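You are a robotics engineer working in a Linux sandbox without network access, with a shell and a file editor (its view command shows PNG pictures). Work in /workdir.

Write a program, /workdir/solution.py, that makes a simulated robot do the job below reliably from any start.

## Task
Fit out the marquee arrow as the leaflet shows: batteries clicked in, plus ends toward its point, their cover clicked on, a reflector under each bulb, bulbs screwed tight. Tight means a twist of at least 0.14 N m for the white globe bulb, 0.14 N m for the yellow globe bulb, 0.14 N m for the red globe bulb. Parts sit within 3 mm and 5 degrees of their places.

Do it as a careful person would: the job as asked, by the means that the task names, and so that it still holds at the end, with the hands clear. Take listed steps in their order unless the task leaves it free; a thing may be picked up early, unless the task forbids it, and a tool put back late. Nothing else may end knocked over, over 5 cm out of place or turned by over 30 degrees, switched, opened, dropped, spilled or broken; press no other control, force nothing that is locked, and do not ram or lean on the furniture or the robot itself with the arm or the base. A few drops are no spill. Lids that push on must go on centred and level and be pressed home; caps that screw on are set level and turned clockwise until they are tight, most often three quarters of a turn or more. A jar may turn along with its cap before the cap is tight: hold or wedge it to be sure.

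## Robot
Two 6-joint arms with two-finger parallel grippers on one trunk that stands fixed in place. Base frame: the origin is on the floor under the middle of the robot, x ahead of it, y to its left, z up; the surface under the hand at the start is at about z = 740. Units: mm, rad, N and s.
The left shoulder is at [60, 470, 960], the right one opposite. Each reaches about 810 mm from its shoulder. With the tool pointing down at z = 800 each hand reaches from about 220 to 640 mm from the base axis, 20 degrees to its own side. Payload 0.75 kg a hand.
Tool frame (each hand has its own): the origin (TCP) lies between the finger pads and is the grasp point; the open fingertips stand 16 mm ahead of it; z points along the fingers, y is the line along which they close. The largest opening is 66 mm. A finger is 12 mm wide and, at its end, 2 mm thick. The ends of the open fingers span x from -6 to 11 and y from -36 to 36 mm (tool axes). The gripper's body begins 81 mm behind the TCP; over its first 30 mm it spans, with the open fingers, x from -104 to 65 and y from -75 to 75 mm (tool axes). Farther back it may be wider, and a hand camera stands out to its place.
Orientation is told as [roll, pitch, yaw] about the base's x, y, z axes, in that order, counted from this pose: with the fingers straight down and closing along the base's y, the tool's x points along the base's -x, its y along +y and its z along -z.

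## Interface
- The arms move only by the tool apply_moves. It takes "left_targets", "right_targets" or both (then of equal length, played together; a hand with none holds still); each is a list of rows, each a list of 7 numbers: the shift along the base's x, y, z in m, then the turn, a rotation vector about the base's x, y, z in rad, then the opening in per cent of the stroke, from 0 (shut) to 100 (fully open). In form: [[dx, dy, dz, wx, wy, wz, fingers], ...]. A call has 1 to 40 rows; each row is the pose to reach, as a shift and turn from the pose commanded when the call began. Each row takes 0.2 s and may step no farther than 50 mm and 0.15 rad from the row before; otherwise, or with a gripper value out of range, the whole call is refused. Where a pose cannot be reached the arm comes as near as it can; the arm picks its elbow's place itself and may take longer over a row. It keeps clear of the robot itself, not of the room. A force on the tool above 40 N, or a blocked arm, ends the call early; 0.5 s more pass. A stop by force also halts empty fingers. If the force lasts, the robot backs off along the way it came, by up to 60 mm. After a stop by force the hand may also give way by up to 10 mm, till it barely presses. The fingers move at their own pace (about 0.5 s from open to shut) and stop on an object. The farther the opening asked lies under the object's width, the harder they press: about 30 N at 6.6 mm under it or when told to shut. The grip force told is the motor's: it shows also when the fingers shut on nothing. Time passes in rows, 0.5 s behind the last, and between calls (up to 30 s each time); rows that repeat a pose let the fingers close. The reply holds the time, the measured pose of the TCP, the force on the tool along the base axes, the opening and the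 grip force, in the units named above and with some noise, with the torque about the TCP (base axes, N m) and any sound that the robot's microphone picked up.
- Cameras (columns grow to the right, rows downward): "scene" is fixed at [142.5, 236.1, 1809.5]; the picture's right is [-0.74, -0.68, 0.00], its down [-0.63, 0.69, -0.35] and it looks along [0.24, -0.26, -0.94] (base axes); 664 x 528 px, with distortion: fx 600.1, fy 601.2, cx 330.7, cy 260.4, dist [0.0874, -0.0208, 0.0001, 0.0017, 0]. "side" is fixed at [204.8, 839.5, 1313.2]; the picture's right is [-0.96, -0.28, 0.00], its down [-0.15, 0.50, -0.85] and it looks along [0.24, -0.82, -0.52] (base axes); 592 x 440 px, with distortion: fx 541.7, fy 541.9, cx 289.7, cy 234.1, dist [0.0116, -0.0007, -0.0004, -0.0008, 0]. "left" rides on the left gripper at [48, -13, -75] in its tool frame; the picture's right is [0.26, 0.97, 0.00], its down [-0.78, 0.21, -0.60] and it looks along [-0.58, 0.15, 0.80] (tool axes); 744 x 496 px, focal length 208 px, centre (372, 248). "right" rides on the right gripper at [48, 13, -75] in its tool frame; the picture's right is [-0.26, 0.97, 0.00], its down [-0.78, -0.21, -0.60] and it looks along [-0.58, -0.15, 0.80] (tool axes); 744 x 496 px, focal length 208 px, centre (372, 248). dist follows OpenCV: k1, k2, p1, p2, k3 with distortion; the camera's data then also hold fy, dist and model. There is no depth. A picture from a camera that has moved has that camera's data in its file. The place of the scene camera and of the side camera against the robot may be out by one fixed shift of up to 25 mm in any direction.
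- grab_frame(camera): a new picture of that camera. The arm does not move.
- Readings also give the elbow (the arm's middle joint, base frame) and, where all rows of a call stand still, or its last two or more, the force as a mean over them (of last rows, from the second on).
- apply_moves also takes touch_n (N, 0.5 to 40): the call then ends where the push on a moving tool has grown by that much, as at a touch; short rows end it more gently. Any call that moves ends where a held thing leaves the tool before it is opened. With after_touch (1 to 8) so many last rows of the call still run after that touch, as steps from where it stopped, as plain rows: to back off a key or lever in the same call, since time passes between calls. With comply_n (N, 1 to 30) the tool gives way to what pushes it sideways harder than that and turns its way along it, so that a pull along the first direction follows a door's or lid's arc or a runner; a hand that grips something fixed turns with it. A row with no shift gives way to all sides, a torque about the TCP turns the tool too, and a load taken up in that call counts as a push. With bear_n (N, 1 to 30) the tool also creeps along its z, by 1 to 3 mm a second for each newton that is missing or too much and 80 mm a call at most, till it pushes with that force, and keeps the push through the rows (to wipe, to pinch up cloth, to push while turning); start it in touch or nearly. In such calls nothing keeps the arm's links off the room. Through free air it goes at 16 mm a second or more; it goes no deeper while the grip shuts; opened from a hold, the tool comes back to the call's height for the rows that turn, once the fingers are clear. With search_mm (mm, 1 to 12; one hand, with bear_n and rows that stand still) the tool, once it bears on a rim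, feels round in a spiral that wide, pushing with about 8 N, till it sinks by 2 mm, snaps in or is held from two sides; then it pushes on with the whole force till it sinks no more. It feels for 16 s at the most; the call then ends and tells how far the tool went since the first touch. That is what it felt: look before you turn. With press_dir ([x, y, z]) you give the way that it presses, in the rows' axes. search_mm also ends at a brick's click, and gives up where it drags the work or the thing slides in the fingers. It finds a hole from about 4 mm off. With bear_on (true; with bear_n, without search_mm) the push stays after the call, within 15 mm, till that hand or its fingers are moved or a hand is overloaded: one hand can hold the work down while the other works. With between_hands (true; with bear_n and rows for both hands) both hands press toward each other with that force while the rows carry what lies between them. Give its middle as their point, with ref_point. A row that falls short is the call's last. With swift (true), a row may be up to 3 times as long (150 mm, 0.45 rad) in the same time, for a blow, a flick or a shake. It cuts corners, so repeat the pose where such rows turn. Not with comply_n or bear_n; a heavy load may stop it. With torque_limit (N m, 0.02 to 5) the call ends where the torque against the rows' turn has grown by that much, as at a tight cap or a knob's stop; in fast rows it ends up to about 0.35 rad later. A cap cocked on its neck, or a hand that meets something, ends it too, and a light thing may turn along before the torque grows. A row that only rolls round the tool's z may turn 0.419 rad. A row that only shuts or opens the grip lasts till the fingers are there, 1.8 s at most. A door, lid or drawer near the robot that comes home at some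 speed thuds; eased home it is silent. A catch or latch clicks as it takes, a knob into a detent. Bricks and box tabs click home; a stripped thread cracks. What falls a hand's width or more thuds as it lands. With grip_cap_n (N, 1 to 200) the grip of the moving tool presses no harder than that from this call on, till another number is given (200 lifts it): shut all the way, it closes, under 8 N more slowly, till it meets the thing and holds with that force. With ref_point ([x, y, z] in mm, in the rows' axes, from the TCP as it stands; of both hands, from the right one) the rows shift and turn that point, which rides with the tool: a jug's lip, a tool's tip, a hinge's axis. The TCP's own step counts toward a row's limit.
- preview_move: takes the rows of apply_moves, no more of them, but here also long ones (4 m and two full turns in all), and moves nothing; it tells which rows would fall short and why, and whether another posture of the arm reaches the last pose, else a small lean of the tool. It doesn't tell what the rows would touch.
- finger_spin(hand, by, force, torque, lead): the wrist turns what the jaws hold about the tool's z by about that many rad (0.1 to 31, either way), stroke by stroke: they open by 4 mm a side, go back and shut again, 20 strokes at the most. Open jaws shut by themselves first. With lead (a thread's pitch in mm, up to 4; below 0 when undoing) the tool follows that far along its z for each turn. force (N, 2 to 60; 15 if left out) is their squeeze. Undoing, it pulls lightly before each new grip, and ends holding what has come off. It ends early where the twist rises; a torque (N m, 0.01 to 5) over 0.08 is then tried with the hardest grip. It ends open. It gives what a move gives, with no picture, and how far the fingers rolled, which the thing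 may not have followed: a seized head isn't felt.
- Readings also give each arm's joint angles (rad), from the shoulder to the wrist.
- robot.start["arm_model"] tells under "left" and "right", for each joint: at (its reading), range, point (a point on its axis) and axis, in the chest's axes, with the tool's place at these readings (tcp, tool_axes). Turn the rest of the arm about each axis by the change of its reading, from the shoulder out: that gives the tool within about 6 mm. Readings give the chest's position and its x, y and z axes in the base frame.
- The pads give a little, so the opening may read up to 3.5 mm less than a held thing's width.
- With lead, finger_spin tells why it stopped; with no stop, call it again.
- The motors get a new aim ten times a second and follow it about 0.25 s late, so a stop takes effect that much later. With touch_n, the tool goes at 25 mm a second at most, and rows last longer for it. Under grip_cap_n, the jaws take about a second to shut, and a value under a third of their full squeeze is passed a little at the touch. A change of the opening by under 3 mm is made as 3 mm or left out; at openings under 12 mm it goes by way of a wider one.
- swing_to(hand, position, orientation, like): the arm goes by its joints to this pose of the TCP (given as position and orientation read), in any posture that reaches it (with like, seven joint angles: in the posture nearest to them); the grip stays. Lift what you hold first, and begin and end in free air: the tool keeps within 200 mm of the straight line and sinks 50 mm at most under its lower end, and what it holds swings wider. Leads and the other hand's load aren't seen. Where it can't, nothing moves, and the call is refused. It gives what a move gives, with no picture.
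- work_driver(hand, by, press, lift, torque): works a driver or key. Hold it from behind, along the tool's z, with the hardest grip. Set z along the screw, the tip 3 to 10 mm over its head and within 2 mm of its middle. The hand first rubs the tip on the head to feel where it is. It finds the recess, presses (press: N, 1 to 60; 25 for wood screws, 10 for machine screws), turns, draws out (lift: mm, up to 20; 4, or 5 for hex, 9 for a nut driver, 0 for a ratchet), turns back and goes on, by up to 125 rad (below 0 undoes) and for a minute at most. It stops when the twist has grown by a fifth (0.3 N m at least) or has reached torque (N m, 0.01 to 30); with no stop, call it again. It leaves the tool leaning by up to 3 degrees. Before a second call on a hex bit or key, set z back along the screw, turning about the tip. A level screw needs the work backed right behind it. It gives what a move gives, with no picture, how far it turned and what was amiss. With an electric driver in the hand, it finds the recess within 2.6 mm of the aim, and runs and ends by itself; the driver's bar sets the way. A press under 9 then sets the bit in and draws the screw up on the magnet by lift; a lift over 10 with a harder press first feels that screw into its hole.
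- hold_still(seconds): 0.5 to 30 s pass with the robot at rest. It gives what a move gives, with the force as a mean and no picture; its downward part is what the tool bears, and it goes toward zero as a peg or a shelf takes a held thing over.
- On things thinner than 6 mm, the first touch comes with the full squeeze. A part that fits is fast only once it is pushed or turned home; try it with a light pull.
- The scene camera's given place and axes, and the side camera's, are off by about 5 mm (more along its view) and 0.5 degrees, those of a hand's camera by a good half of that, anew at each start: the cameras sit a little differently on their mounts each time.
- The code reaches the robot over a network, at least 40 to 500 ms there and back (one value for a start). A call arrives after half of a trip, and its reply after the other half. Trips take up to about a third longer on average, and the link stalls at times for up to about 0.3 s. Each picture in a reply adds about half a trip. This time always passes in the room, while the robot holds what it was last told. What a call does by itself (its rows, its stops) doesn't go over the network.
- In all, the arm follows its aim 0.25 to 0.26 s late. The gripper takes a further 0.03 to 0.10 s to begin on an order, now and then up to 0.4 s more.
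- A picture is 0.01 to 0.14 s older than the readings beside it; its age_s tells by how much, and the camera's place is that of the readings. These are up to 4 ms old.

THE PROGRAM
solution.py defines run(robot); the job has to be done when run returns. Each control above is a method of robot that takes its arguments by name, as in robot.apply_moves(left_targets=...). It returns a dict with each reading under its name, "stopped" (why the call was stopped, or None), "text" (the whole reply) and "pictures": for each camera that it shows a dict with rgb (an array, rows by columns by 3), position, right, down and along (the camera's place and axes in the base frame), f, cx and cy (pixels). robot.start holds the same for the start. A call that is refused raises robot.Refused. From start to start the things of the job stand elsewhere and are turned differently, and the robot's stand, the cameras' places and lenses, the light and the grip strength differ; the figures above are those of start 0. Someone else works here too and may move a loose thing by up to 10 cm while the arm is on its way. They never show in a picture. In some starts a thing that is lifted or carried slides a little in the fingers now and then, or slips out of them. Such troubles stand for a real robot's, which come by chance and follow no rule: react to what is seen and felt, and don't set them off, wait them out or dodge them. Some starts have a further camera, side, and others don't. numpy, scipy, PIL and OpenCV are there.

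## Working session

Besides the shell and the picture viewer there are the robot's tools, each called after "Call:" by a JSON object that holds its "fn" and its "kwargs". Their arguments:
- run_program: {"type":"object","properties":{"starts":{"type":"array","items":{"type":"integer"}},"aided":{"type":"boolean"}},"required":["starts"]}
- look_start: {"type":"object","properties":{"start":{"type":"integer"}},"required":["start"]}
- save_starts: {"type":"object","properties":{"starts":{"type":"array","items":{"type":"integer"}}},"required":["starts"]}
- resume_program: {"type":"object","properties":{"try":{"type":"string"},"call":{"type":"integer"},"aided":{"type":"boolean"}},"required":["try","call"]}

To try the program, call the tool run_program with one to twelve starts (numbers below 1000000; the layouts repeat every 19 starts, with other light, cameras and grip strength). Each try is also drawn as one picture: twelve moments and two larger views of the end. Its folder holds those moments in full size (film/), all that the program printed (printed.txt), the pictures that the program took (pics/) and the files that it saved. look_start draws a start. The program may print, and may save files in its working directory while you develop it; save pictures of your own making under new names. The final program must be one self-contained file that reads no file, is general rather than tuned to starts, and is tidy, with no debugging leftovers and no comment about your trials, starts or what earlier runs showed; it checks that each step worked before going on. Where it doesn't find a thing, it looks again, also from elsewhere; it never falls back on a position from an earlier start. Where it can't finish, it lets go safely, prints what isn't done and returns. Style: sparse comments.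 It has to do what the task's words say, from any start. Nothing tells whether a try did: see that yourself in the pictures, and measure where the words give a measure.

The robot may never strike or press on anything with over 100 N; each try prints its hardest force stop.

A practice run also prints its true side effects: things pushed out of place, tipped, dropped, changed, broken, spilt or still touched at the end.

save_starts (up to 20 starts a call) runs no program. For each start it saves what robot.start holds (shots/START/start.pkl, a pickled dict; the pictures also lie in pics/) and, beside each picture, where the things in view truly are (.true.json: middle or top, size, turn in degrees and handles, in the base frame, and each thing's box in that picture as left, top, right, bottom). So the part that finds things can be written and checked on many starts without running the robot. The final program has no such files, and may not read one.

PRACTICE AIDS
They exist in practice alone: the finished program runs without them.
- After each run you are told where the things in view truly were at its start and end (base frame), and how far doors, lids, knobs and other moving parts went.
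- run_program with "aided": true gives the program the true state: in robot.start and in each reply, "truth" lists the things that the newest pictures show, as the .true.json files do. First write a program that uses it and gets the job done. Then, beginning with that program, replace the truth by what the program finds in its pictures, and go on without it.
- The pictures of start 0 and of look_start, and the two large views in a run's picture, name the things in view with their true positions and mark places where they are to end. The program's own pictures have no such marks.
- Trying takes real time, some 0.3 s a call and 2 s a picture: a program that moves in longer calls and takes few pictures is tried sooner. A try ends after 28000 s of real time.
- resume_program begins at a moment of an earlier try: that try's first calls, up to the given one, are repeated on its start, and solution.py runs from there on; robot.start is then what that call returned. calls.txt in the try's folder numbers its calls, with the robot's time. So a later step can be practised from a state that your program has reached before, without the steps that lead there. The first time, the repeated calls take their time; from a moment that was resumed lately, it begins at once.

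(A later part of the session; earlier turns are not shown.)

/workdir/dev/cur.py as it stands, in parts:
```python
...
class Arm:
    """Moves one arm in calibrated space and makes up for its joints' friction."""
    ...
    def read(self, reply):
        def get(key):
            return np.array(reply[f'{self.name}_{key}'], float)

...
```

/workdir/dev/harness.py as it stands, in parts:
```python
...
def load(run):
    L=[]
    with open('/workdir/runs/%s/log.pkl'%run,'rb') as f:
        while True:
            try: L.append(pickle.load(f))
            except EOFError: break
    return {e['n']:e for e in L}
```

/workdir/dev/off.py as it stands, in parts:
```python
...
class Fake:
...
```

```bash
cd /workdir && cat > tmp/t117.py <<'E'
from off import *
L=load('045_start117');A=Arm(Fake(L),'right')
for n in list(range(1,3))+list(range(17,36)):
    if n not in L and not (isinstance(L,list) and n<len(L)): continue
    r=L[n]['r'];kw=L[n]['kw']
    if 'right_position' in r:
        A.read(r)
        t=kw.get('right_targets')
        print(n,round(r['time_s'],1),np.round(A.q,3).tolist(),r['right_position'],r['right_joint angles'],r['right_wrist_force'],r['stopped'],len(t) if t else None,np.round(t[-1],3) if t else None)
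print(L[31]['r']['text'])
E
./py tmp/t117.py; sed -n 1,200p src/g_hand.py
```

```text
1 3.5 [0.715, 0.171, 1.593, 0.001, 1.4, 0.712] [361.5, -207.7, 988.2] [0.716, 0.171, 0.0, 1.592, 0.002, 1.401, 0.71] [-1.3, -1.2, 0.8] None None None
2 6.5 [-0.399, -0.407, 2.186, -0.0, 1.374, -0.196] [269.2, -558.2, 997.3] [-0.398, -0.408, 0.0, 2.187, 0.0, 1.374, -0.195] [-2.8, 2.6, -1.9] None 12 [ -0.09  -0.35   0.01  -0.    -0.01  -0.21 100.  ]
17 36.0 [-0.402, -0.406, 2.179, 0.001, 1.373, -0.199] [270.8, -559.4, 999.0] [-0.401, -0.407, 0.0, 2.18, 0.0, 1.374, -0.199] [-0.9, 0.8, 0.5] None None None
18 40.2 [0.836, 0.724, 1.021, -0.002, 1.089, -0.008] [461.6, -25.5, 902.8] [0.836, 0.724, 0.0, 1.023, 0.0, 1.089, -0.009] [-6.1, -7.0, -1.2] None 18 [  0.19   0.54  -0.09   0.1   -0.33   1.04 100.  ]
20 43.2 [0.71, 0.693, 1.188, 0.241, 1.258, -1.008] [428.5, -93.0, 866.6] [0.71, 0.693, 0.0, 1.189, 0.241, 1.258, -1.009] [2.5, 3.0, 0.3] None 9 [ -0.03  -0.07  -0.04  -0.09   0.16   0.82 100.  ]
22 48.3 [0.975, 0.967, 0.714, -0.276, 1.427, 1.059] [433.8, -14.9, 856.0] [0.976, 0.967, 0.0, 0.716, -0.276, 1.426, 1.058] [-7.3, -11.0, -0.1] None 18 [  0.     0.08  -0.01  -0.11  -0.22  -1.72 100.  ]
24 52.1 [0.666, 0.824, 1.136, 0.567, 0.781, -0.637] [504.5, -24.9, 843.0] [0.665, 0.824, 0.0, 1.134, 0.565, 0.784, -0.635] [-4.1, -2.5, 2.0] None 13 [  0.07  -0.01  -0.01   0.44  -0.15   1.07 100.  ]
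26 55.6 [0.964, 0.75, 1.274, -0.658, 0.968, 1.007] [463.3, -64.9, 841.2] [0.963, 0.75, 0.0, 1.272, -0.656, 0.969, 1.005] [-3.7, -7.0, 1.3] None 12 [ -0.04  -0.04  -0.    -0.41  -0.25  -0.81 100.  ]
28 58.5 [0.904, 1.01, 0.675, -0.0, 1.492, 0.05] [416.6, -16.8, 835.3] [0.904, 1.011, 0.0, 0.675, 0.0, 1.491, 0.051] [-4.4, -6.6, 0.2] None 9 [ -0.04   0.04  -0.01  -0.08   0.61   0.55 100.  ]
30 60.7 [0.903, 1.089, 0.253, 0.002, 1.836, 0.059] [417.5, -15.5, 914.3] [0.902, 1.093, 0.0, 0.246, 0.003, 1.84, 0.059] [0.9, 0.4, 0.8] None 4 [ -0.    -0.     0.08  -0.     0.    -0.02 100.  ]
31 65.2 [-0.398, -0.469, 2.287, -0.007, 1.368, -0.146] [243.2, -548.4, 981.4] [-0.396, -0.468, 0.0, 2.288, -0.007, 1.368, -0.147] [-2.8, 2.5, -1.1] None 18 [ -0.17  -0.54   0.06  -0.01   0.02  -1.08 100.  ]
time_s: 65.2
left_position: [261.3, 565.0, 991.9]
left_orientation: [0.047, 0.023, 0.147]
left_wrist_force: [-0.9, 0.1, -0.8]
left_torque: [0.01, -0.02, -0.07]
left_width: 66.0
left_grasp_force: 0.2
left_joint angles: [-0.394, -0.421, 0.0, 2.215, -0.054, 1.358, -0.237]
left_elbow: [-3.0, 444.0, 1257.8]
right_position: [243.2, -548.4, 981.4]
right_orientation: [0.0, 0.045, -0.25]
right_wrist_force: [-2.8, 2.5, -1.1]
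right_torque: [-0.02, -0.07, -0.1]
right_width: 66.0
right_grasp_force: 0.1
right_joint angles: [-0.396, -0.468, 0.0, 2.288, -0.007, 1.368, -0.147]
right_elbow: [-16.0, -438.0, 1254.9]
right joints allow a turn about the tool's z of: [3.142, -2.793]
chest position: [-0.1, 0.1, 959.9]
chest axes: [[1.0, 0.0, 0.0], [0.0, 1.0, 0.0], [0.0, 0.0, 1.0]]


# ---------------------------------------------------------------- handling

# point: the part's point that lies on the pads, at pad. rest: the height of its origin on the ground.
# Heights over its seat: at rim a part that misses is caught; it is lowered toward aim; below through it has entered.
Kind = namedtuple('Kind', 'model point pad width squeeze rest rim aim through turns')
KINDS = {'battery': Kind(battery_model, vec(0, 0, 0), vec(3, 0, 12), 14, 200, 7, 14, 7, 14.5, [0]),
         'cover': Kind(cover_model, vec(0, 0, 15), vec(3, 0, 12), 10, 200, 0, 7, 4, 6.2, [0, math.pi]),
         'reflector': Kind(reflector_model, vec(0, 0, 16), vec(2.5, 0, 8), 48, 12, 0, 18.5, 13, 15.5, ROUND)}
KINDS.update(dict.fromkeys(BULBS, Kind(bulb_model, vec(0, 0, 0), vec(0, 0, 5), 40, 15, 18.5, 11.8, 7.9, 10.4, -ROUND)))
LYING_TILT, MOST_SLANT, TURN_STEP, LIFT, FIRM_SQUEEZE = math.radians(69), 0.68, 0.14, 28, 20
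# Holds for a part in a tight spot: a point on its axis, its width there, and the angle from the axis to the closing line.
PINCHES = {'battery': [(0, 50, 0)] + [(z, 14, math.pi / 2) for z in (0, 15, -15)], 'reflector': [(14, 48, math.pi / 2)],
           'cover': [], **dict.fromkeys(BULBS, [(0, 40, math.pi / 2), (-30, 12, math.pi / 2)])}
NO_FORCE = np.zeros(3)
ORIENTATIONS = [pointing([0, 0, 0], yaw, lean).R @ rot([roll, 0, 0]) for yaw in np.radians(np.arange(0, 360, 15))
                for lean in (0, 0.15, -0.15, 0.3, -0.3, 0.45, -0.45, 0.58, -0.58, 0.68, -0.68, 0.8, -0.8, 0.92, -0.92) for roll in (0, 0.3, -0.3)]
TILTS = [rot(tilt * rot_z(way)[:, 0]) for tilt, count in ((0.16, 6), (0.38, 12), (0.6, 18)) for way in ROUND[::36 // count]]
WALL_GRIPS = [Pose(point - WALL / 2 * out + 9 * UP, R).shifted(R @ vec(-3, 0, -16) + 5 * abs(lean) * UP)
              for a, b, along, out in walls() for way in (1, -1) for lean in (0, 0.3, -0.3, 0.5, -0.5)
              for R in [pointing(a, heading(way * along), lean).R]
              for point in np.linspace(a + 20 * along, b - 20 * along, int(norm(b - a) / 14))]


def slant(tool):
    return angle(tool.R[:, 2], -UP)


def central(grip):
    """Whether a wall grip is near enough to the arrow's middle to take most of its weight."""
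    return norm((grip.p - WEIGHT_CENTRE)[:2]) < 75


def placements(held, seat):
    """Tool poses for a held part in a seat, for each turn of it that fits."""
    return [seat * Pose([0, 0, 0], rot_z(turn)) * held.pose.inv for turn in KINDS[held.kind].turns]


def best(options, complaint):
    """The thing of least cost among (cost, thing) pairs."""
    if not options:
        raise Trouble(complaint)
    return min(options, key=lambda option: option[0])[1]


class Hand(Arm):
    """An arm that handles the parts on a bench. What it holds has its pose in the tool frame."""

    bench, held_width = None, 0

    def park(self):
        goal = pointing([270, 560 * self.side, 1000], 0.2 * self.side)
        if norm(self.tool.p - goal.p) > 40:
            self.travel(goal)

    def travel(self, goal, opening=None):
        """Goes up, across and down to a pose, no higher than it has to."""
        start, level = self.tool, TABLE

        def raised(pose):
            return pose.shifted(UP * max(0, level - pose.p[2]))

        if self.bench:
            points = gripper_points(round(max(self.width, opening or 0)))
            if self.held:
                points = np.vstack([points, self.held.surface])
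            poses = [start] + [self.chain.pose(q) for q in self.line(self.q, goal, 12.0)]
            room = headroom(widened(self.bench.heights(), 10), poses, points)
            level = max(pose.p[2] - gap for pose, gap in zip(poses, room)) + 8
        goals = [raised(start)] * int(level > start.p[2] + 2) + [raised(goal)] + [goal] * int(level > goal.p[2])
        self.move(*goals, opening=opening)

    def rate(self, poses, heights, opening):
        """For each pose a cost that grows as room gets scarce; infinite if it is blocked or out of reach."""
        costs = np.array([0.0 if self.reaches(pose, 3) else np.inf for pose in poses])
        usable = np.flatnonzero(costs == 0)
        if len(usable):
            for margin, cost in ((2, np.inf), (5, 0.5), (9, 0.15)):
                room = headroom(widened(heights, margin), [poses[k] for k in usable], gripper_points(round(opening)))
                costs[usable[room < 0]] += cost
        for k in usable:
            costs[k] += 0.02 * abs(self.chain.joints(poses[k])[5]) + 0.01 * max(0, self.chain.span(poses[k]) - 570)
        return costs

    def see_arrow(self, view):
        """Corrects the arrow's pose from a picture."""
        view = view.past(self.held) if self.held else view
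        bench, model, spread = self.bench, arrow_model(self.bench.filled), [6, 6, 1, 0.003, 0.003, 0.04]
        fit = Fit([view], model, bench.arrow, spread, (10, 6, 4, 3, 2))
        if fit.score < 0.66:
            P('arrow weak', fit.score, fit.count)  #D
            turned = [bench.arrow.turned(rot_z(turn), self.tool.p) for turn in np.linspace(-0.5, 0.5, 41)]
            guesses = reddest(view, [pose.shifted(shift) for pose in turned for shift in disc(18, 3)])
            fits = [Fit([view], model, guess, spread, (12, 8, 5, 3, 2)) for guess in guesses]
            fit = max([fit] + fits, key=lambda fit: fit.count)
        P('arrow', fit.pose.minus(bench.arrow) * [1, 1, 1, 1e3, 1e3, 1e3], fit.score, fit.count)  #D
        if fit.score < 0.5 or fit.count < 30:
            raise Trouble('the arrow is not where it was')
        bench.arrow = flat(*state_of(fit.pose), ARROW_FOOT)
        return fit.pose

    def holds(self):
        return -6.5 < self.width - self.held_width < 2

    def see_held(self, view):
        """Corrects the held part's pose in the hand."""
        held, kind = self.held, KINDS[self.held.kind]
        if not self.holds():
            raise Trouble(f'the {held.kind} is not between the fingers')
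        point = held.pose(kind.point)
        turns = (0,) if held.kind in BULBS else (0, 0.12, -0.12, 0.25, -0.25, 0.4, -0.4)
        guesses = [held.pose.turned(rot_y(turn), point).shifted([0, -point[1], 0]) for turn in turns]
        views, spread = [view.within(self.tool)], [2, 0.5, 2, 0.04, 0.08, 0.04]
        fit = Fit(views, kind.model, guesses[0], spread, (5, 3, 2, 2))
        fit = clearer(fit, locate(views, kind.model, guesses, disc(8)[:, [0, 2, 1]], spread))
        if held.kind in BULBS and axis_scores(views, fit.pose.p, fit.pose.R.T[2:])[0] < -3:
            axis = AXES[np.argmax(axis_scores(views, fit.pose.p) + 4 * AXES @ fit.pose.R[:, 2])]
            fit = Fit(views, kind.model, Pose(fit.pose.p, turn_onto(UP, axis)), spread, (5, 3, 2, 2))
        P('held', fit.pose.p, fit.pose.R[:, 2], 'moved', fit.pose.minus(held.pose) * [1, 1, 1, 1e3, 1e3, 1e3], fit.score, fit.count)  #D
        if fit.score < 0.4:
            raise Trouble(f'the {held.kind} is not seen in the hand')
        held.pose = fit.pose
        if held.kind == 'battery':
            held.pose = Pose(fit.pose.p, framed(fit.pose.R[:, 2], UP))

    # Taking a part

    def inspect(self, part):
        """Finds a loose part's exact pose from above it."""
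        kind, pose, views = KINDS[part.kind], part.pose, [self.look()]
        guesses = [pose.nudged(vec(0, 0, rise, 0, 0, turn)) for rise in (0, 5, -5, 11, 17)
                   for turn in ((0,) if part.kind == 'reflector' else (0, 0.09, -0.09, 0.18, -0.18))]
        fit = locate(views, kind.model, guesses, disc(12), [4, 4, 3, 0.03, 0.03, 0.08])
        if fit.score < 0.88:
            guesses = [pose.turned(tilt, pose(kind.point)).shifted(rise * UP) for tilt in TILTS for rise in (0, 7, 14, 21)]
            fit = clearer(fit, locate(views, kind.model, guesses, disc(12), [4, 4, 4, 0.1, 0.1, 0.2]))
        P('inspect', part.kind, fit.pose.p, fit.pose.R[:, 2], 'from', fit.pose.p - pose.p, fit.score, fit.count, tb(part.kind, pose.p))  #D
        if fit.score < 0.58 or fit.count < 15:
            raise Missing(part)
        part.pose = fit.pose
        if part.kind == 'battery':
            part.pose = Pose(fit.pose.p, framed(fit.pose.R[:, 2], -UP))

    def inspect_bulb(self, part):
        """Finds a bulb's globe and, from several sides unless it stands in the rack, its axis."""
        bench, views, centre, axis = self.bench, [], part.pose.p, np.zeros(3)
        ray = (centre - part.eye) / (centre - part.eye)[2]
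        guesses = [Pose(centre + ray * (z - centre[2])) for z in TABLE + np.arange(18, 64, 6)]
        for _ in range(4):
            poses = [Pose(centre + 62 * UP - 5 * R[:, 2], R) for R in ORIENTATIONS]
            eyes = np.array([pose(self.mount.p) for pose in poses])
            costs = self.rate(poses, bench.heights(), STROKE) + [slant(pose) ** 2 for pose in poses]
            costs += 3 * np.maximum(0, unit(eyes - centre) @ axis - 0.2)
            if views:
                costs -= np.min([np.linalg.norm(eyes - view.pose.p, axis=1) for view in views], 0) / 70
            self.travel(best([option for option in zip(costs, poses) if option[0] < 9], 'a bulb is out of reach'), STROKE)
            view = self.look()
            fit = locate([view], globe_model, guesses, disc(6 if views else 12), [4, 4, 4, 0.01, 0.01, 0.01])
            P('globe', fit.pose.p, 'from', fit.pose.p - centre, fit.score, fit.count, tb(part.kind, centre))  #D
            if fit.score < 0.55 or fit.count < 12:
                raise Missing(part)
            centre = centre if views else fit.pose.p
            view.pose = view.pose.shifted(centre - fit.pose.p)
            views.append(view)
            part.pose, ground = Pose(centre), bench.ground_at(centre)
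            guesses = [Pose(centre + z * UP) for z in (0, 3, -3)]
            if bench.racked(centre):
                return
            scores = axis_scores(views, centre)
            axis, score = AXES[np.argmax(scores)], scores.max()
            P('axis', axis, math.degrees(angle(axis, UP)), score)  #D
            if views[1:] and (score > 5 * len(views) + 2 or (score > 9 and len(views) == 4)):
                guess = Pose(centre, turn_onto(UP, axis))
                part.pose = Fit(views, bulb_model, guess, [1, 1, 1, 0.08, 0.08, 0.08], (3, 2, 2)).pose
                return
            axis = axis * (score > 6)
        if centre[2] - ground < 28:
            raise Trouble('the base of a bulb is not seen')

    def grasps(self, part, depth=1.0):
        """Costs and tool poses for gripping a loose part, with the fingertips reaching that share of their usual depth."""
        kind, axes = KINDS[part.kind], part.pose.R
        if part.kind in BULBS:
            turns = [R for R in ORIENTATIONS if abs(R[:, 1] @ axes[:, 2]) < 0.72]
        else:
            level = axes @ LYING.R.T if part.kind == 'battery' else axes
            turns = [level @ pointing(UP, yaw, lean).R for lean in (0, 0.15, -0.15, 0.3, -0.3, 0.45, -0.45)
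                     for yaw in (ROUND[::2] if part.kind == 'reflector' else (0, math.pi))]
        pad = vec(*kind.pad[:2], FINGERTIP - depth * (FINGERTIP - kind.pad[2]))
        poses = [Pose(part.pose(kind.point) - R @ pad, R) for R in turns]
        costs = self.rate(poses, self.bench.heights(part), kind.width + 12)
        costs += [4 * max(0, abs(R[:, 1] @ axes[:, 2]) - 0.35) for R in turns]
        return [(cost + slant(pose) ** 2, pose) for cost, pose in zip(costs, poses) if cost < np.inf]

    def pinch(self, part):
        """The least cramped of all holds on a part: tool pose, width and opening."""
        maps, options = [widened(self.bench.heights(part), margin) for margin in (0, 2, 4)], []
        for z, width, across in PINCHES[part.kind]:
            poses = [Pose(part.pose([0, 0, z]) - R @ vec(3, 0, 12), R) for R in ORIENTATIONS
```

```bash
cd /workdir && sed -n 200,460p src/g_hand.py
```

```text
            poses = [Pose(part.pose([0, 0, z]) - R @ vec(3, 0, 12), R) for R in ORIENTATIONS
                     if abs(math.acos(min(1, abs(R[:, 1] @ part.pose.R[:, 2]))) - across) < 0.14]
            for pose in filter(self.reaches, poses):
                room = np.ravel([headroom(heights, [pose], gripper_points(width + 8)) for heights in maps])
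                options += [(slant(pose) ** 2 + np.clip(-room / 4, 0, 1).sum(), (pose, width, width + 8))] * bool(room[0] > -4)
        if not options:
            raise Missing(part, 'cannot be gripped')
        return best(options, None)

    def grasp_aside(self, part):
        """The best hold for laying a part down elsewhere; a bulb that has its base up is to come down on its side."""
        width = KINDS[part.kind].width
        options = [(cost + 3 * (1 - depth), tool) for depth in (1, 0.7, 0.4) for cost, tool in self.grasps(part, depth)]
        if part.kind in BULBS:
            options = [(cost + 4 * max(0, angle(-part.pose.R[:, 2], tool.R[:, 2]) - 1.7), tool) for cost, tool in options]
        return (best(options, None), width, width + 14) if options else self.pinch(part)

    def placings(self, held, seat, heights):
        """Costs and tool poses for a held part in a seat."""
        kind, poses = KINDS[held.kind], placements(held, seat)
        clear = UP * (kind.rim + 6) * (held.kind == 'battery')
        return self.rate([pose.shifted(clear) for pose in poses], heights, kind.width + 8), poses

    def grasp_for(self, part, seat):
        """The best grasp from which a part can go straight into its seat, or None."""
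        heights, options = self.bench.heights(part), []
        for cost, tool in self.grasps(part):
            held = Part(part.kind, tool.inv * part.pose)
            if part.kind in BULBS:
                base = -held.pose.R[:, 2]
                if angle(base, UP) > MOST_SLANT or abs(base[1]) > 0.4 or (base[0] < 0.1 and angle(part.pose.R[:, 2], UP) > 0.1):
                    continue
                cost += 1.5 * angle(base, UP) ** 2 + 0.5 * abs(base[1])
            options.append((cost, tool, held))
        found, holds = [], set()
        for cost, tool, held in sorted(options, key=lambda option: option[0]):
            if found and cost > min(total for total, _ in found):
                break
            hold = tuple((held.pose.R[:, 2] * 12).round())
            if hold in holds:
                continue
            holds.add(hold)
            if part.kind in BULBS:
                extra = 0 if len(self.stroke(held, seat, heights)) > 5 else np.inf
            else:
                extra = self.placings(held, seat, heights)[0].min()
            found += [(cost + extra, tool)] * bool(extra < np.inf)
        return best(found, None) if found else None

    def take(self, part, k):
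        """Picks a part up; tells whether it is held so that it can go into seat k."""
        kind, seat = KINDS[part.kind], self.bench.arrow * self.bench.seat(part.kind, k)
        self.clicked = False
        if part.kind in BULBS:
            self.inspect_bulb(part)
        else:
            self.travel(self.grasp_aside(part)[0].shifted(40 * UP), STROKE)
            self.inspect(part)
        if any(part.near(self.bench.arrow * self.bench.seat(name, n), 8) for name, n in self.bench.fitted
               if name == part.kind or {name, part.kind} <= set(BULBS)):
            raise Missing(part, 'that was seen is fitted already')
        if part.kind != 'cover' and part.near(seat, 6) and (part.kind in BULBS or angle(part.pose.R[:, 2], seat.R[:, 2]) < 0.1):
            self.bench.begun = part.kind, k
            raise Trouble(f'the {part.kind} is in its seat already')
        direct = self.grasp_for(part, seat)
        tool, self.held_width, opening = (direct, kind.width, kind.width + 14) if direct else self.grasp_aside(part)
        P('grasp', tool.p, 'slant', slant(tool), 'axis in hand', tool.R.T @ part.pose.R[:, 2], bool(direct), self.held_width, opening)  #D
        self.travel(tool.shifted(40 * UP), opening)
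        self.move(tool.shifted(8 * UP))
        fit = Fit([self.look()], kind.model, part.pose, [3, 3, 2, 0.02, 0.02, 0.02], (6, 4, 3, 2))
        P('near', fit.pose.p - part.pose.p, fit.score, fit.count)  #D
        if fit.score < 0.45:
            raise Missing(part)
        tool, part.pose = tool.shifted(fit.pose.p - part.pose.p), fit.pose
        self.move(tool, pace=12.0)
        self.settle(tool, 1.3, 6)
        P('settled', self.tool.minus(tool)[:3])  #D
        self.grip(0, kind.squeeze)
        P('gripped', self.width, self.reply[self.name + '_grasp_force'], self.tool.minus(tool)[:3])  #D
        self.bench.loose.remove(part)
        if not self.holds():
            self.grip(opening)
            raise Trouble(f'the fingers missed the {part.kind}')
        self.held = Part(part.kind, self.tool.inv * part.pose)
        if part.kind in BULBS and angle(part.pose.R[:, 2], UP) < 0.5 and not self.bench.racked(part.pose.p):
            self.work_loose()
        else:
            self.move(self.tool.shifted(LIFT * UP))
        self.see_held(self.look())
        return direct is not None

    def work_loose(self):
        """Twists a bulb to and fro as it rises: outside the rack it stands upright only if its base is wedged."""
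        def tray_seen():
            return Fit([self.look()], tray_model(TRAYS['right']), self.bench.trays['right'], [3, 3, 0.5, 1e-3, 1e-3, 0.02]).score

        start, before, turned = self.tool, tray_seen(), 0
        for way in (1, -1) * 8:
            rows = self.helix(way, 3.0) if turned < 20 else []
            turned += TURN_STEP * len(rows)
            stopped = rows and self.follow(rows, force=1.5 * UP)
            P('loosen', turned, self.tool.p, self.torque[2]) if rows else None  #D
            if stopped:
                raise Trouble(stopped)
        self.move(start.shifted(LIFT * UP))
        P('tray', before, tray_seen())  #D
        if before > 0.5 and tray_seen() < 0.4 * before:
            self.move(start, pace=12.0, force=NO_FORCE)
            self.let_go(14)
            raise Trouble('the tray comes up with the bulb')

    # Putting it in or down

    def let_go(self, wider=8):
        opening, self.held = min(self.width + wider, STROKE), None
        self.relax()
        for _ in range(3):
            self.grip(opening)
            if self.width > opening - 2:
                return
        raise Trouble('the fingers do not open')

    def back_off(self):
        """Rises a little; what does not come along is let go."""
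        try:
            self.move(self.tool.shifted(30 * UP))
        except Trouble:
            self.let_go(20)
            self.move(self.tool.shifted(30 * UP))
        if self.width < 4:
            self.held = None

    def layings(self):
        """Tool poses that lay the held part on free ground, the handiest first; and how it then lies."""
        bench, held, opening = self.bench, self.held, self.held_width + 12
        heights = bench.heights()
        free = (widened(heights, 44) + widened(-heights, 44) < 1) & (bench.inside > 40) & (heights < TRAY_FLOOR + 0.5)
        room = np.minimum(distances(heights >= TRAY_RIM + 1), 70)
        tolls = np.linalg.norm(GRID - self.tool.p[:2], axis=-1) - 60 * (heights - TABLE) - 12 * room + np.where(free, 0, np.inf)
        resting = LYING_TILT if held.kind in BULBS else math.pi / 2 * (held.kind == 'battery')
        surface, fingers = held.surface, gripper_points(opening)
        turns = []
        for R in ORIENTATIONS:
            low = (surface @ R[2]).min()
            fall = max(0, low + 1.5 - (fingers @ R[2] - MARGIN * np.linalg.norm(fingers, axis=1)).min())
            turns.append((2 * abs(angle(R @ held.pose.R[:, 2], UP) - resting) + fall / 10, R, low - fall))
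        least = min(turn[0] for turn in turns)
        turns = [turn for turn in turns if turn[0] < least + 0.4]
        while tolls.min() < np.inf:
            spot = GRID[np.unravel_index(np.argmin(tolls), tolls.shape)]
            tolls[np.linalg.norm(GRID - spot, axis=-1) < 50] = np.inf
            poses = [Pose([*(spot - R[:2] @ held.pose.p), bench.ground_at(spot) - low], R) for _, R, low in turns]
            costs = self.rate(poses, heights, opening) + [turn[0] + slant(pose) ** 2 for turn, pose in zip(turns, poses)]
            ways = set()
            for k in np.argsort(costs)[:np.isfinite(costs).sum()]:
                pose = poses[k] * held.pose
                way = heading(pose.R[:, 2]) * (resting > 0)
                if round(way / 0.5) not in ways:
                    ways.add(round(way / 0.5))
                    pose = Pose(pose.p, rot_z(way) @ rot_y(resting)) if held.kind in BULBS else pose
                    yield poses[k], Part(held.kind, pose, pose.p + UP)

    def put_down(self, seat=None):
        """Lays the held part down, if it can so that it can be taken for its seat even should it roll a little."""
        options = []
        for tool, part in itertools.islice(self.layings(), 40 if seat else 1):
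            base, good = part.pose([0, 0, -BULB_LENGTH]), 0
            for roll in (0, 0.2, -0.2) if seat else ():
                if not self.grasp_for(Part(part.kind, part.pose.turned(rot_z(roll), base)), seat):
                    break
                good += 1
            options.append((-good, (tool, part)))
            if good == 3:
                break
        tool, part = best(options, f'there is no room to put the {self.held.kind} down')
        P('put down', tool.p, slant(tool), (tool.R @ self.held.pose.R)[:, 2], len(options), min(cost for cost, _ in options))  #D
        self.travel(tool.shifted(20 * UP))
        self.move(tool, pace=12.0, force=NO_FORCE)
        self.let_go(14)
        self.move(self.tool.shifted(40 * UP))
        self.bench.loose.append(part)

    def placing(self, seat):
        """The tool's best pose for putting the held part in a seat."""
        heights = self.bench.heights()
        if self.held.kind in BULBS:
            options = [(0, pose) for pose in self.stroke(self.held, seat, heights)[:1]]
        else:
            options = [option for option in zip(*self.placings(self.held, seat, heights)) if option[0] < np.inf]
        if not options:
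            raise Awkward(f'the {self.held.kind} cannot be put in as it is held')
        return best(options, None)

    def approach(self, k, tool=None):
        """Brings the held part just over seat k; the seat's pose and the tool's pose for it, as pictures have them."""
        kind, local = KINDS[self.held.kind], self.bench.seat(self.held.kind, k)
        for _ in range(8):
            near, hold = tool is not None, self.held.pose.R[:, 2]
            if near:
                self.move(tool.shifted((kind.rim + 3) * UP), pace=15.0)
            else:
                tool = self.placing(self.bench.arrow * local)
                self.travel(tool.shifted((kind.rim + 14) * UP))
            view = self.look()
            self.see_held(view)
            seat = Pose(self.see_arrow(view)(local.p), self.bench.arrow.R @ local.R)
            tool = min(placements(self.held, seat), key=lambda pose: norm(pose.minus(tool)[3:]))
            if angle(hold, self.held.pose.R[:, 2]) > 0.12 or not self.reaches(tool, -5):
                self.move(self.tool.shifted(12 * UP))
                tool = None
            elif near:
                return seat, tool
        raise Awkward(f'the {self.held.kind} keeps sliding in the fingers')

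    def entries(self, k):
        """Lowers the held part at seat k, again and again round the aim; yields whenever it gets past the rim."""
        kind, tool = KINDS[self.held.kind], None
        for n in range(21):
            beside = rot_z(2.4 * n)[:, 0] * 0.55 * math.sqrt(max(0, n - 2))
            if n % 3 == 0 or not tool:
                seat, tool = self.approach(k, tool)
            else:
                self.move(tool.shifted(beside + (kind.rim + 2) * UP), pace=12.0)
            self.settle(tool.shifted(beside + (kind.rim + 2) * UP), 0.6, 3)
            self.move(tool.shifted(beside + kind.aim * UP), pace=4.0, force=NO_FORCE)
            P('peck', n, self.bench.arrow.R.T @ (self.tool(self.held.pose.p) - seat.p), self.force)  #D
            if self.over(seat) < kind.through:
                yield seat, tool.shifted(beside)
                self.move(self.tool.shifted((kind.rim + 10) * UP))
                tool = None
        raise Awkward(f'the {self.held.kind} does not go in')

    def over(self, seat):
        """The held part's height over its seat."""
        return (self.tool(self.held.pose.p) - seat.p)[2]

    def press(self, tool, most):
        """Presses down at a pose's place, harder and harder; tells whether the part has clicked home."""
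        for force in range(4, most + 1, 4):
            if not self.clicked:
                self.bear(self.chain.joints(Pose([*tool.p[:2], self.tool.p[2]], tool.R)), -force * UP)
                P('press', force, self.tool.p - tool.p, self.force, self.clicked)  #D
        self.relax()
        return self.clicked

    def click_on(self, k):
        for _, tool in self.entries(k):
            if self.press(tool, 32):
                return self.let_go(6)

    def lay_in(self, k):
        """Lays the held battery level in its slot; a pinch is too weak to press it home for certain."""
        for seat, tool in self.entries(k):
            for _ in range(4):
                if self.press(tool, 8):
                    return self.let_go(5)
                self.see_held(self.look())
                rise = (self.tool.R @ self.held.pose.R)[2, 2]
                P('lying', rise, self.over(seat), self.bench.arrow.R.T @ (self.tool(self.held.pose.p) - seat.p))  #D
                if abs(rise) < 0.07 and self.over(seat) < 8.8:
                    self.bench.begun = 'battery', k
```

```bash
cd /workdir && sed -n 460,720p src/g_hand.py
```

```text
                    self.bench.begun = 'battery', k
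                    return self.let_go(5)
                # An end that is caught on the slot's wall tips up; the nub at the plus end is caught lower down.
                tool = tool.shifted(seat.R[:, 2] * (1.2 if rise < -0.035 else -1.2))
                eased = Pose([*tool.p[:2], self.tool.p[2] + 2.5], tool.R)
                for _ in range(2):
                    self.move(eased, pace=6.0, force=NO_FORCE)
                self.move(eased.shifted(-4 * UP), pace=4.0, force=NO_FORCE)

    def hover(self, name, k, opening):
        """Goes to just over the part in a seat, turning the hand as little as it can."""
        above = Part(name, (self.bench.arrow * self.bench.seat(name, k)).shifted(24 * UP))
        options = [(cost + norm(pose.minus(self.tool)[3:]), pose) for cost, pose in self.grasps(above)]
        tool = best(options, f'the seat of the {name} is out of reach')
        self.travel(tool, opening)
        return tool

    def push_home(self, name, k):
        """Presses a battery that lies in its slot down with the fingertips until it clicks."""
        bench, kind = self.bench, KINDS[name]
        tool = self.hover(name, k, kind.width + 10)
        seat = self.see_arrow(self.look()) * bench.seat(name, k)
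        self.grip(4)
        tool = tool.shifted(seat.p + kind.rest * UP - tool([kind.pad[0], 0, FINGERTIP]))
        self.settle(tool.shifted(9 * UP), 1.0)
        self.move(tool.shifted(4 * UP), pace=4.0, force=NO_FORCE)
        if not self.press(tool, 32) and (self.tool.p - tool.p)[2] > 1.2:
            bench.begun = None
            raise Trouble('the battery does not click in')

    def set_in(self, k):
        seat, _ = next(self.entries(k))
        for push in (0, 2, 4):
            if self.over(seat) > 2.5:
                self.move(self.tool.shifted((0.5 - self.over(seat)) * UP), pace=6.0, force=-push * UP)
                P('set', self.tool(self.held.pose.p) - seat.p, self.force)  #D
        if self.over(seat) > 4:
            raise Trouble('the reflector sticks on its socket')
        self.bench.begun = 'reflector', k
        self.let_go()

    def check_seat(self, name, k):
        """Makes sure, by one of some pictures, that a reflector or a bulb sits in its place."""
        bench, model = self.bench, globe_model if name in BULBS else seated_reflector_model
        if norm(self.tool.p - bench.arrow(bench.seat(name, k).p)) > 60:
            self.hover(name, k, STROKE)
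        for rise, turn in ((30, 0), (10, 0.6), (10, 0.6)):
            self.move(Pose(self.tool.p + rise * UP, self.tool.R @ rot_z(-turn * np.sign(self.q[5]))))
            view = self.look()
            seat = self.see_arrow(view) * bench.seat(name, k)
            fit = Fit([view], model, seat, [2, 2, 3, 0.06, 0.06, 0.06], (5, 3, 2, 2))
            P('seated', name, k, fit.pose.minus(seat) * [1, 1, 1, 1e3, 1e3, 1e3], fit.score, fit.count, tb(name, seat.p))  #D
            if fit.score > 0.42 and norm(fit.pose.p - seat.p) < 2.8 and angle(fit.pose.R[:, 2], UP) < 0.08:
                return
        bench.begun = bench.begun if name in BULBS else None
        raise Trouble(f'the {name} is not in its seat')

    # Screwing a bulb in

    def stroke(self, held, seat, heights):
        """The longest run of tool poses that turns a held bulb clockwise in its socket."""
        costs, poses = self.placings(held, seat, heights)
        runs = [[]]
        for cost, pose in zip(np.tile(costs, 2), poses * 2):
            if cost == np.inf:
                runs.append([])
            else:
                runs[-1].append(pose)
        return max(runs, key=len)[:len(poses) - 3]

    def helix(self, way, lead):
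        """Joint rows that turn the held bulb about the upright as far as there is room, rising by lead each turn."""
        start, heights = self.tool, widened(self.bench.heights(), 2)
        axis, rows = start(self.held.pose.p), [self.q]
        while len(rows) < 45:
            turned = TURN_STEP * len(rows)
            pose = start.turned(rot_z(way * turned), axis).shifted(UP * lead * turned / (2 * math.pi))
            q = self.chain.joints(pose)
            blocked = headroom(heights, [pose], gripper_points(KINDS[self.held.kind].width + 8))[0] < 0
            if blocked or not self.reaches(pose, -5) or np.abs(q - rows[-1]).max() > 0.5:
                break
            rows.append(q)
        return rows[1:]

    def turn(self, push):
        """One clockwise stroke from where the tool is; tells whether a rising twist ended it."""
        rows = self.helix(-1, -PITCH)
        if not rows:
            raise Trouble('there is no room to turn the bulb')
        before = self.q[5], self.tool(self.held.pose.p)  #D
        stopped = self.follow(rows, force=-push * UP, torque_limit=0.15)
        P('turn', len(rows) * TURN_STEP, self.q[5] - before[0], self.tool(self.held.pose.p) - before[1], self.force, self.torque, self.width)  #D
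        if stopped and 'torque' not in stopped:
            raise Trouble(stopped)
        return bool(stopped)

    def regrip(self, name, k):
        """Takes a bulb that stands in its socket from above, at a stroke's start; tells how high it stands."""
        bench, kind = self.bench, KINDS[name]
        run = self.stroke(Part(name, Pose(kind.pad, DOWNWARD)), bench.arrow * bench.seat(name, k), bench.heights())
        tool = best([(0, pose) for pose in run[:1]], 'the socket is out of reach').shifted(6 * UP)
        if slant(self.tool) > 0.04 or norm(self.tool.p - tool.p) > 9:
            self.move(self.tool.shifted(40 * UP))
            self.travel(tool.shifted(40 * UP), kind.width + 14)
            self.move(tool)
        else:
            self.follow([np.r_[self.q[:5], self.chain.joints(tool)[5]]])
        view = self.look()
        seat = self.see_arrow(view) * bench.seat(name, k)
        fit = locate([view], globe_model, [seat.shifted(z * UP) for z in range(0, 13, 2)], disc(2), [2, 2, 2, 0.01, 0.01, 0.01])
        P('regrip', fit.pose.p - seat.p, fit.score, fit.count, tb(name, seat.p))  #D
        if fit.score < 0.55:
            bench.begun = None
            raise Trouble('the bulb is not in its socket')
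        centre = vec(*seat.p[:2], fit.pose.p[2])
        self.settle(tool.shifted(centre - tool(kind.pad)), 0.8, 3)
        self.grip(0, kind.squeeze)
        self.held, self.held_width = Part(name, self.tool.inv * Pose(centre)), kind.width
        return centre[2] - seat.p[2]

    def off_thread(self, view, k):
        """Where the held bulb is from the start of its thread, be the arrow flat on the table or hanging from the bulb."""
        bench, view, bulb = self.bench, view.past(self.held), self.tool(self.held.pose.p)
        start = bench.seat(self.held.kind, k).p + THREAD * UP
        shift = bulb - bench.arrow(start - 1.5 * UP)
        hanging = [bench.arrow.shifted(shift).turned(rot(np.cross(UP, out) * max(shift[2], 0) / lever + turn * UP), bulb)
                   for way in ROUND[::3] for out in [rot_z(way)[:, 0]] for turn in (0, 0.025, -0.025, 0.05, -0.05)
                   for lever in [((bench.arrow(lifted(OUTLINE, 0)) - bulb) @ out).max()]]
        fits = [Fit([view], arrow_model(bench.filled), guess, [5, 5, 3, 0.02, 0.02, 0.04], (8, 5, 3, 2))
                for guess in [bench.arrow] + reddest(view, hanging)]
        return max(fits, key=lambda fit: fit.count).pose.inv(bulb) - start

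    def comes_out(self, seat, k):
        """Whether a light pull, and then a longer one, lifts the held bulb out of its socket."""
        start = self.tool
        for rise in (5, 16):
            self.move(self.tool.shifted((THREAD + rise - self.over(seat)) * UP), pace=6.0, force=NO_FORCE)
            view = self.look()
            self.see_held(view)
            off = self.off_thread(view, k)
            P('pulled', rise, off, self.tool(self.held.pose.p) - seat.p, self.force)  #D
            if off[2] < rise / 3 and norm(off[:2]) < 4:
                self.move(start, pace=6.0, force=NO_FORCE)
                return False
        return True

    def start_thread(self, k):
        """Sets the held bulb in its socket and turns it; it is let go only once its thread has caught."""
        (seat, _), loose = next(self.entries(k)), False
        try:
            self.turn(3.5)
            loose = self.comes_out(seat, k)
        finally:
            if not loose:
                self.bench.begun = self.held.kind, k
                self.let_go(16)
        if loose:
            raise Awkward('the thread does not catch')

    def screw_home(self, name, k):
        """Turns a bulb that stands in its socket, stroke by stroke, until it is down and tight."""
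        idle, enough = [0.1], 0.27
        for _ in range(12):
            height, start = self.regrip(name, k), self.q[5]
            try:
                resists = self.turn(3.0 if height > THREAD - 1 else 0.5) or self.torque[2] > 0.22
                height -= (self.q[5] - start) * PITCH / (2 * math.pi)
                if not resists:
                    idle.append(self.torque[2])
                elif height < 2:
                    if self.tighten(np.median(idle), enough):
                        return
                    enough = max(enough - 0.03, 0.19)
            finally:
                self.let_go(16)
        raise Trouble('the bulb does not get tight')

    def tighten(self, idle, enough):
        """Holds the arrow down and twists on; tells whether the twist, less the wrist's own friction, got to be enough."""
        self.grip(0, FIRM_SQUEEZE)
        self.bear(self.q, -6 * UP)
        twists = [0.0] * 3
        while len(twists) < 27 and self.aim[5] < self.chain.limits[5, 1] - 0.03:
            self.send([self.aim + vec(0, 0, 0, 0, 0, 0.012)] * 2)
            twists.append(self.torque[2] - idle)
            if np.mean(twists[-4:]) > enough or twists[-1] > enough + 0.09:
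                P('tighten', np.array(twists[3:]), idle, self.q[5])  #D
                return True
        P('tighten not', np.array(twists[3:]), idle, self.q[5])  #D
        return False

    # Sliding the arrow

    def pull(self, arrows):
        """The best grip on a wall for sliding the arrow through these poses: merit, grip and the poses it serves."""
        bench, points = self.bench, gripper_points(14)
        loads = [drag_load(before, after) for before, after in zip(arrows, arrows[1:])]
        grips = [grip for grip in WALL_GRIPS if self.reaches(arrows[0] * grip, 6)]
        if not grips:
            return 0, None, []
        costs = self.rate([arrows[0] * grip for grip in grips], bench.heights(walls=False), 14)
        around, options = widened(bench.heights(arrow=False), 4), [(0, None, [])]
        # Feet that are off the table catch on its edge unless their end of the arrow is raised.
        hanging = lifted(OUTLINE, 0)[bench.overhang(state_of(arrows[0])) > SAFE_OVERHANG + 15] - WEIGHT_CENTRE
        for cost, grip in zip(costs, grips):
            tools, levers = [arrows[0] * grip], []
            for arrow, (force, moment) in zip(arrows[1:] if cost < np.inf else [], loads):
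                lever = 0 if central(grip) else abs(moment - np.cross(grip.p, force)[2])
                tool = arrow * grip
                if (np.maximum(np.array(levers + [lever]) - 60, 0).sum() > 120 or not self.reaches(tool, 6)
                        or abs(self.chain.joints(tool)[5] - self.chain.joints(tools[-1])[5]) > 1):
                    break
                tools.append(tool)
                levers.append(lever)
            if levers:
                count = int(np.argmin(np.r_[headroom(around, tools[1:], points) > 0, False]))
                merit = count / (1 + np.mean(levers) / 200 + 0.3 * cost + 0.3 * slant(grip))
                catches = len(hanging) and not (central(grip) and hanging.mean(0) @ (grip.p - WEIGHT_CENTRE) > 0)
                options.append((merit / (1 + 9 * catches), grip, arrows[1:count + 1]))
        return max(options, key=lambda option: option[0])

    def raise_by(self, rise):
        """Lifts a load by about so many mm; tells the force that it takes."""
        start = self.tool
        for weight in (6, 8, 9.5, 11):
            self.move(start.shifted(rise * UP), pace=6.0, force=weight * UP)
            P('raise', weight, (self.tool.p - start.p)[2], self.force)  #D
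            if (self.tool.p - start.p)[2] > rise / 3:
                break
        return weight

    def slide(self, grip, arrows):
        """Pinches a wall and slides the arrow through the poses; near its middle, the wall is raised a little."""
        bench = self.bench
        self.travel((bench.arrow * grip).shifted(30 * UP), 30)
        self.see_arrow(self.look())
        tool = bench.arrow * grip
        self.move(tool.shifted(15 * UP), opening=14)
        self.move(tool, pace=12.0)
        self.settle(tool, 1.5)
        self.grip(0)
        P('pinch', self.width, self.tool.minus(tool)[:3], tb('arrow'))  #D
        if not 0.3 < self.width < 6:
            self.grip(14)
            raise Trouble('the fingers missed the wall')
        grip = bench.arrow.inv * self.tool
        try:
            rise, weight, drag = (7, self.raise_by(7), 1.2) if central(grip) else (0, -1.5, 3.5)
            rows = [self.chain.joints(arrow * grip.shifted(rise * UP), 3.0) for arrow in arrows]
            ways = [after.R @ drag_load(before, after)[0] for before, after in zip([bench.arrow] + arrows, arrows)]
            stopped = self.follow(rows, force=drag * np.array(ways) + weight * UP)
            P('slid', weight, self.tool.minus(arrows[-1] * grip), self.force, self.torque, self.width)  #D
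            bench.arrow = flat(*state_of(self.tool * grip.inv), ARROW_FOOT)
            if stopped:
                raise Trouble(stopped)
            if rise:
                self.move(bench.arrow * grip, pace=4.0, force=NO_FORCE)
        finally:
            self.let_go(12)
        self.move(self.tool.shifted(45 * UP))
```

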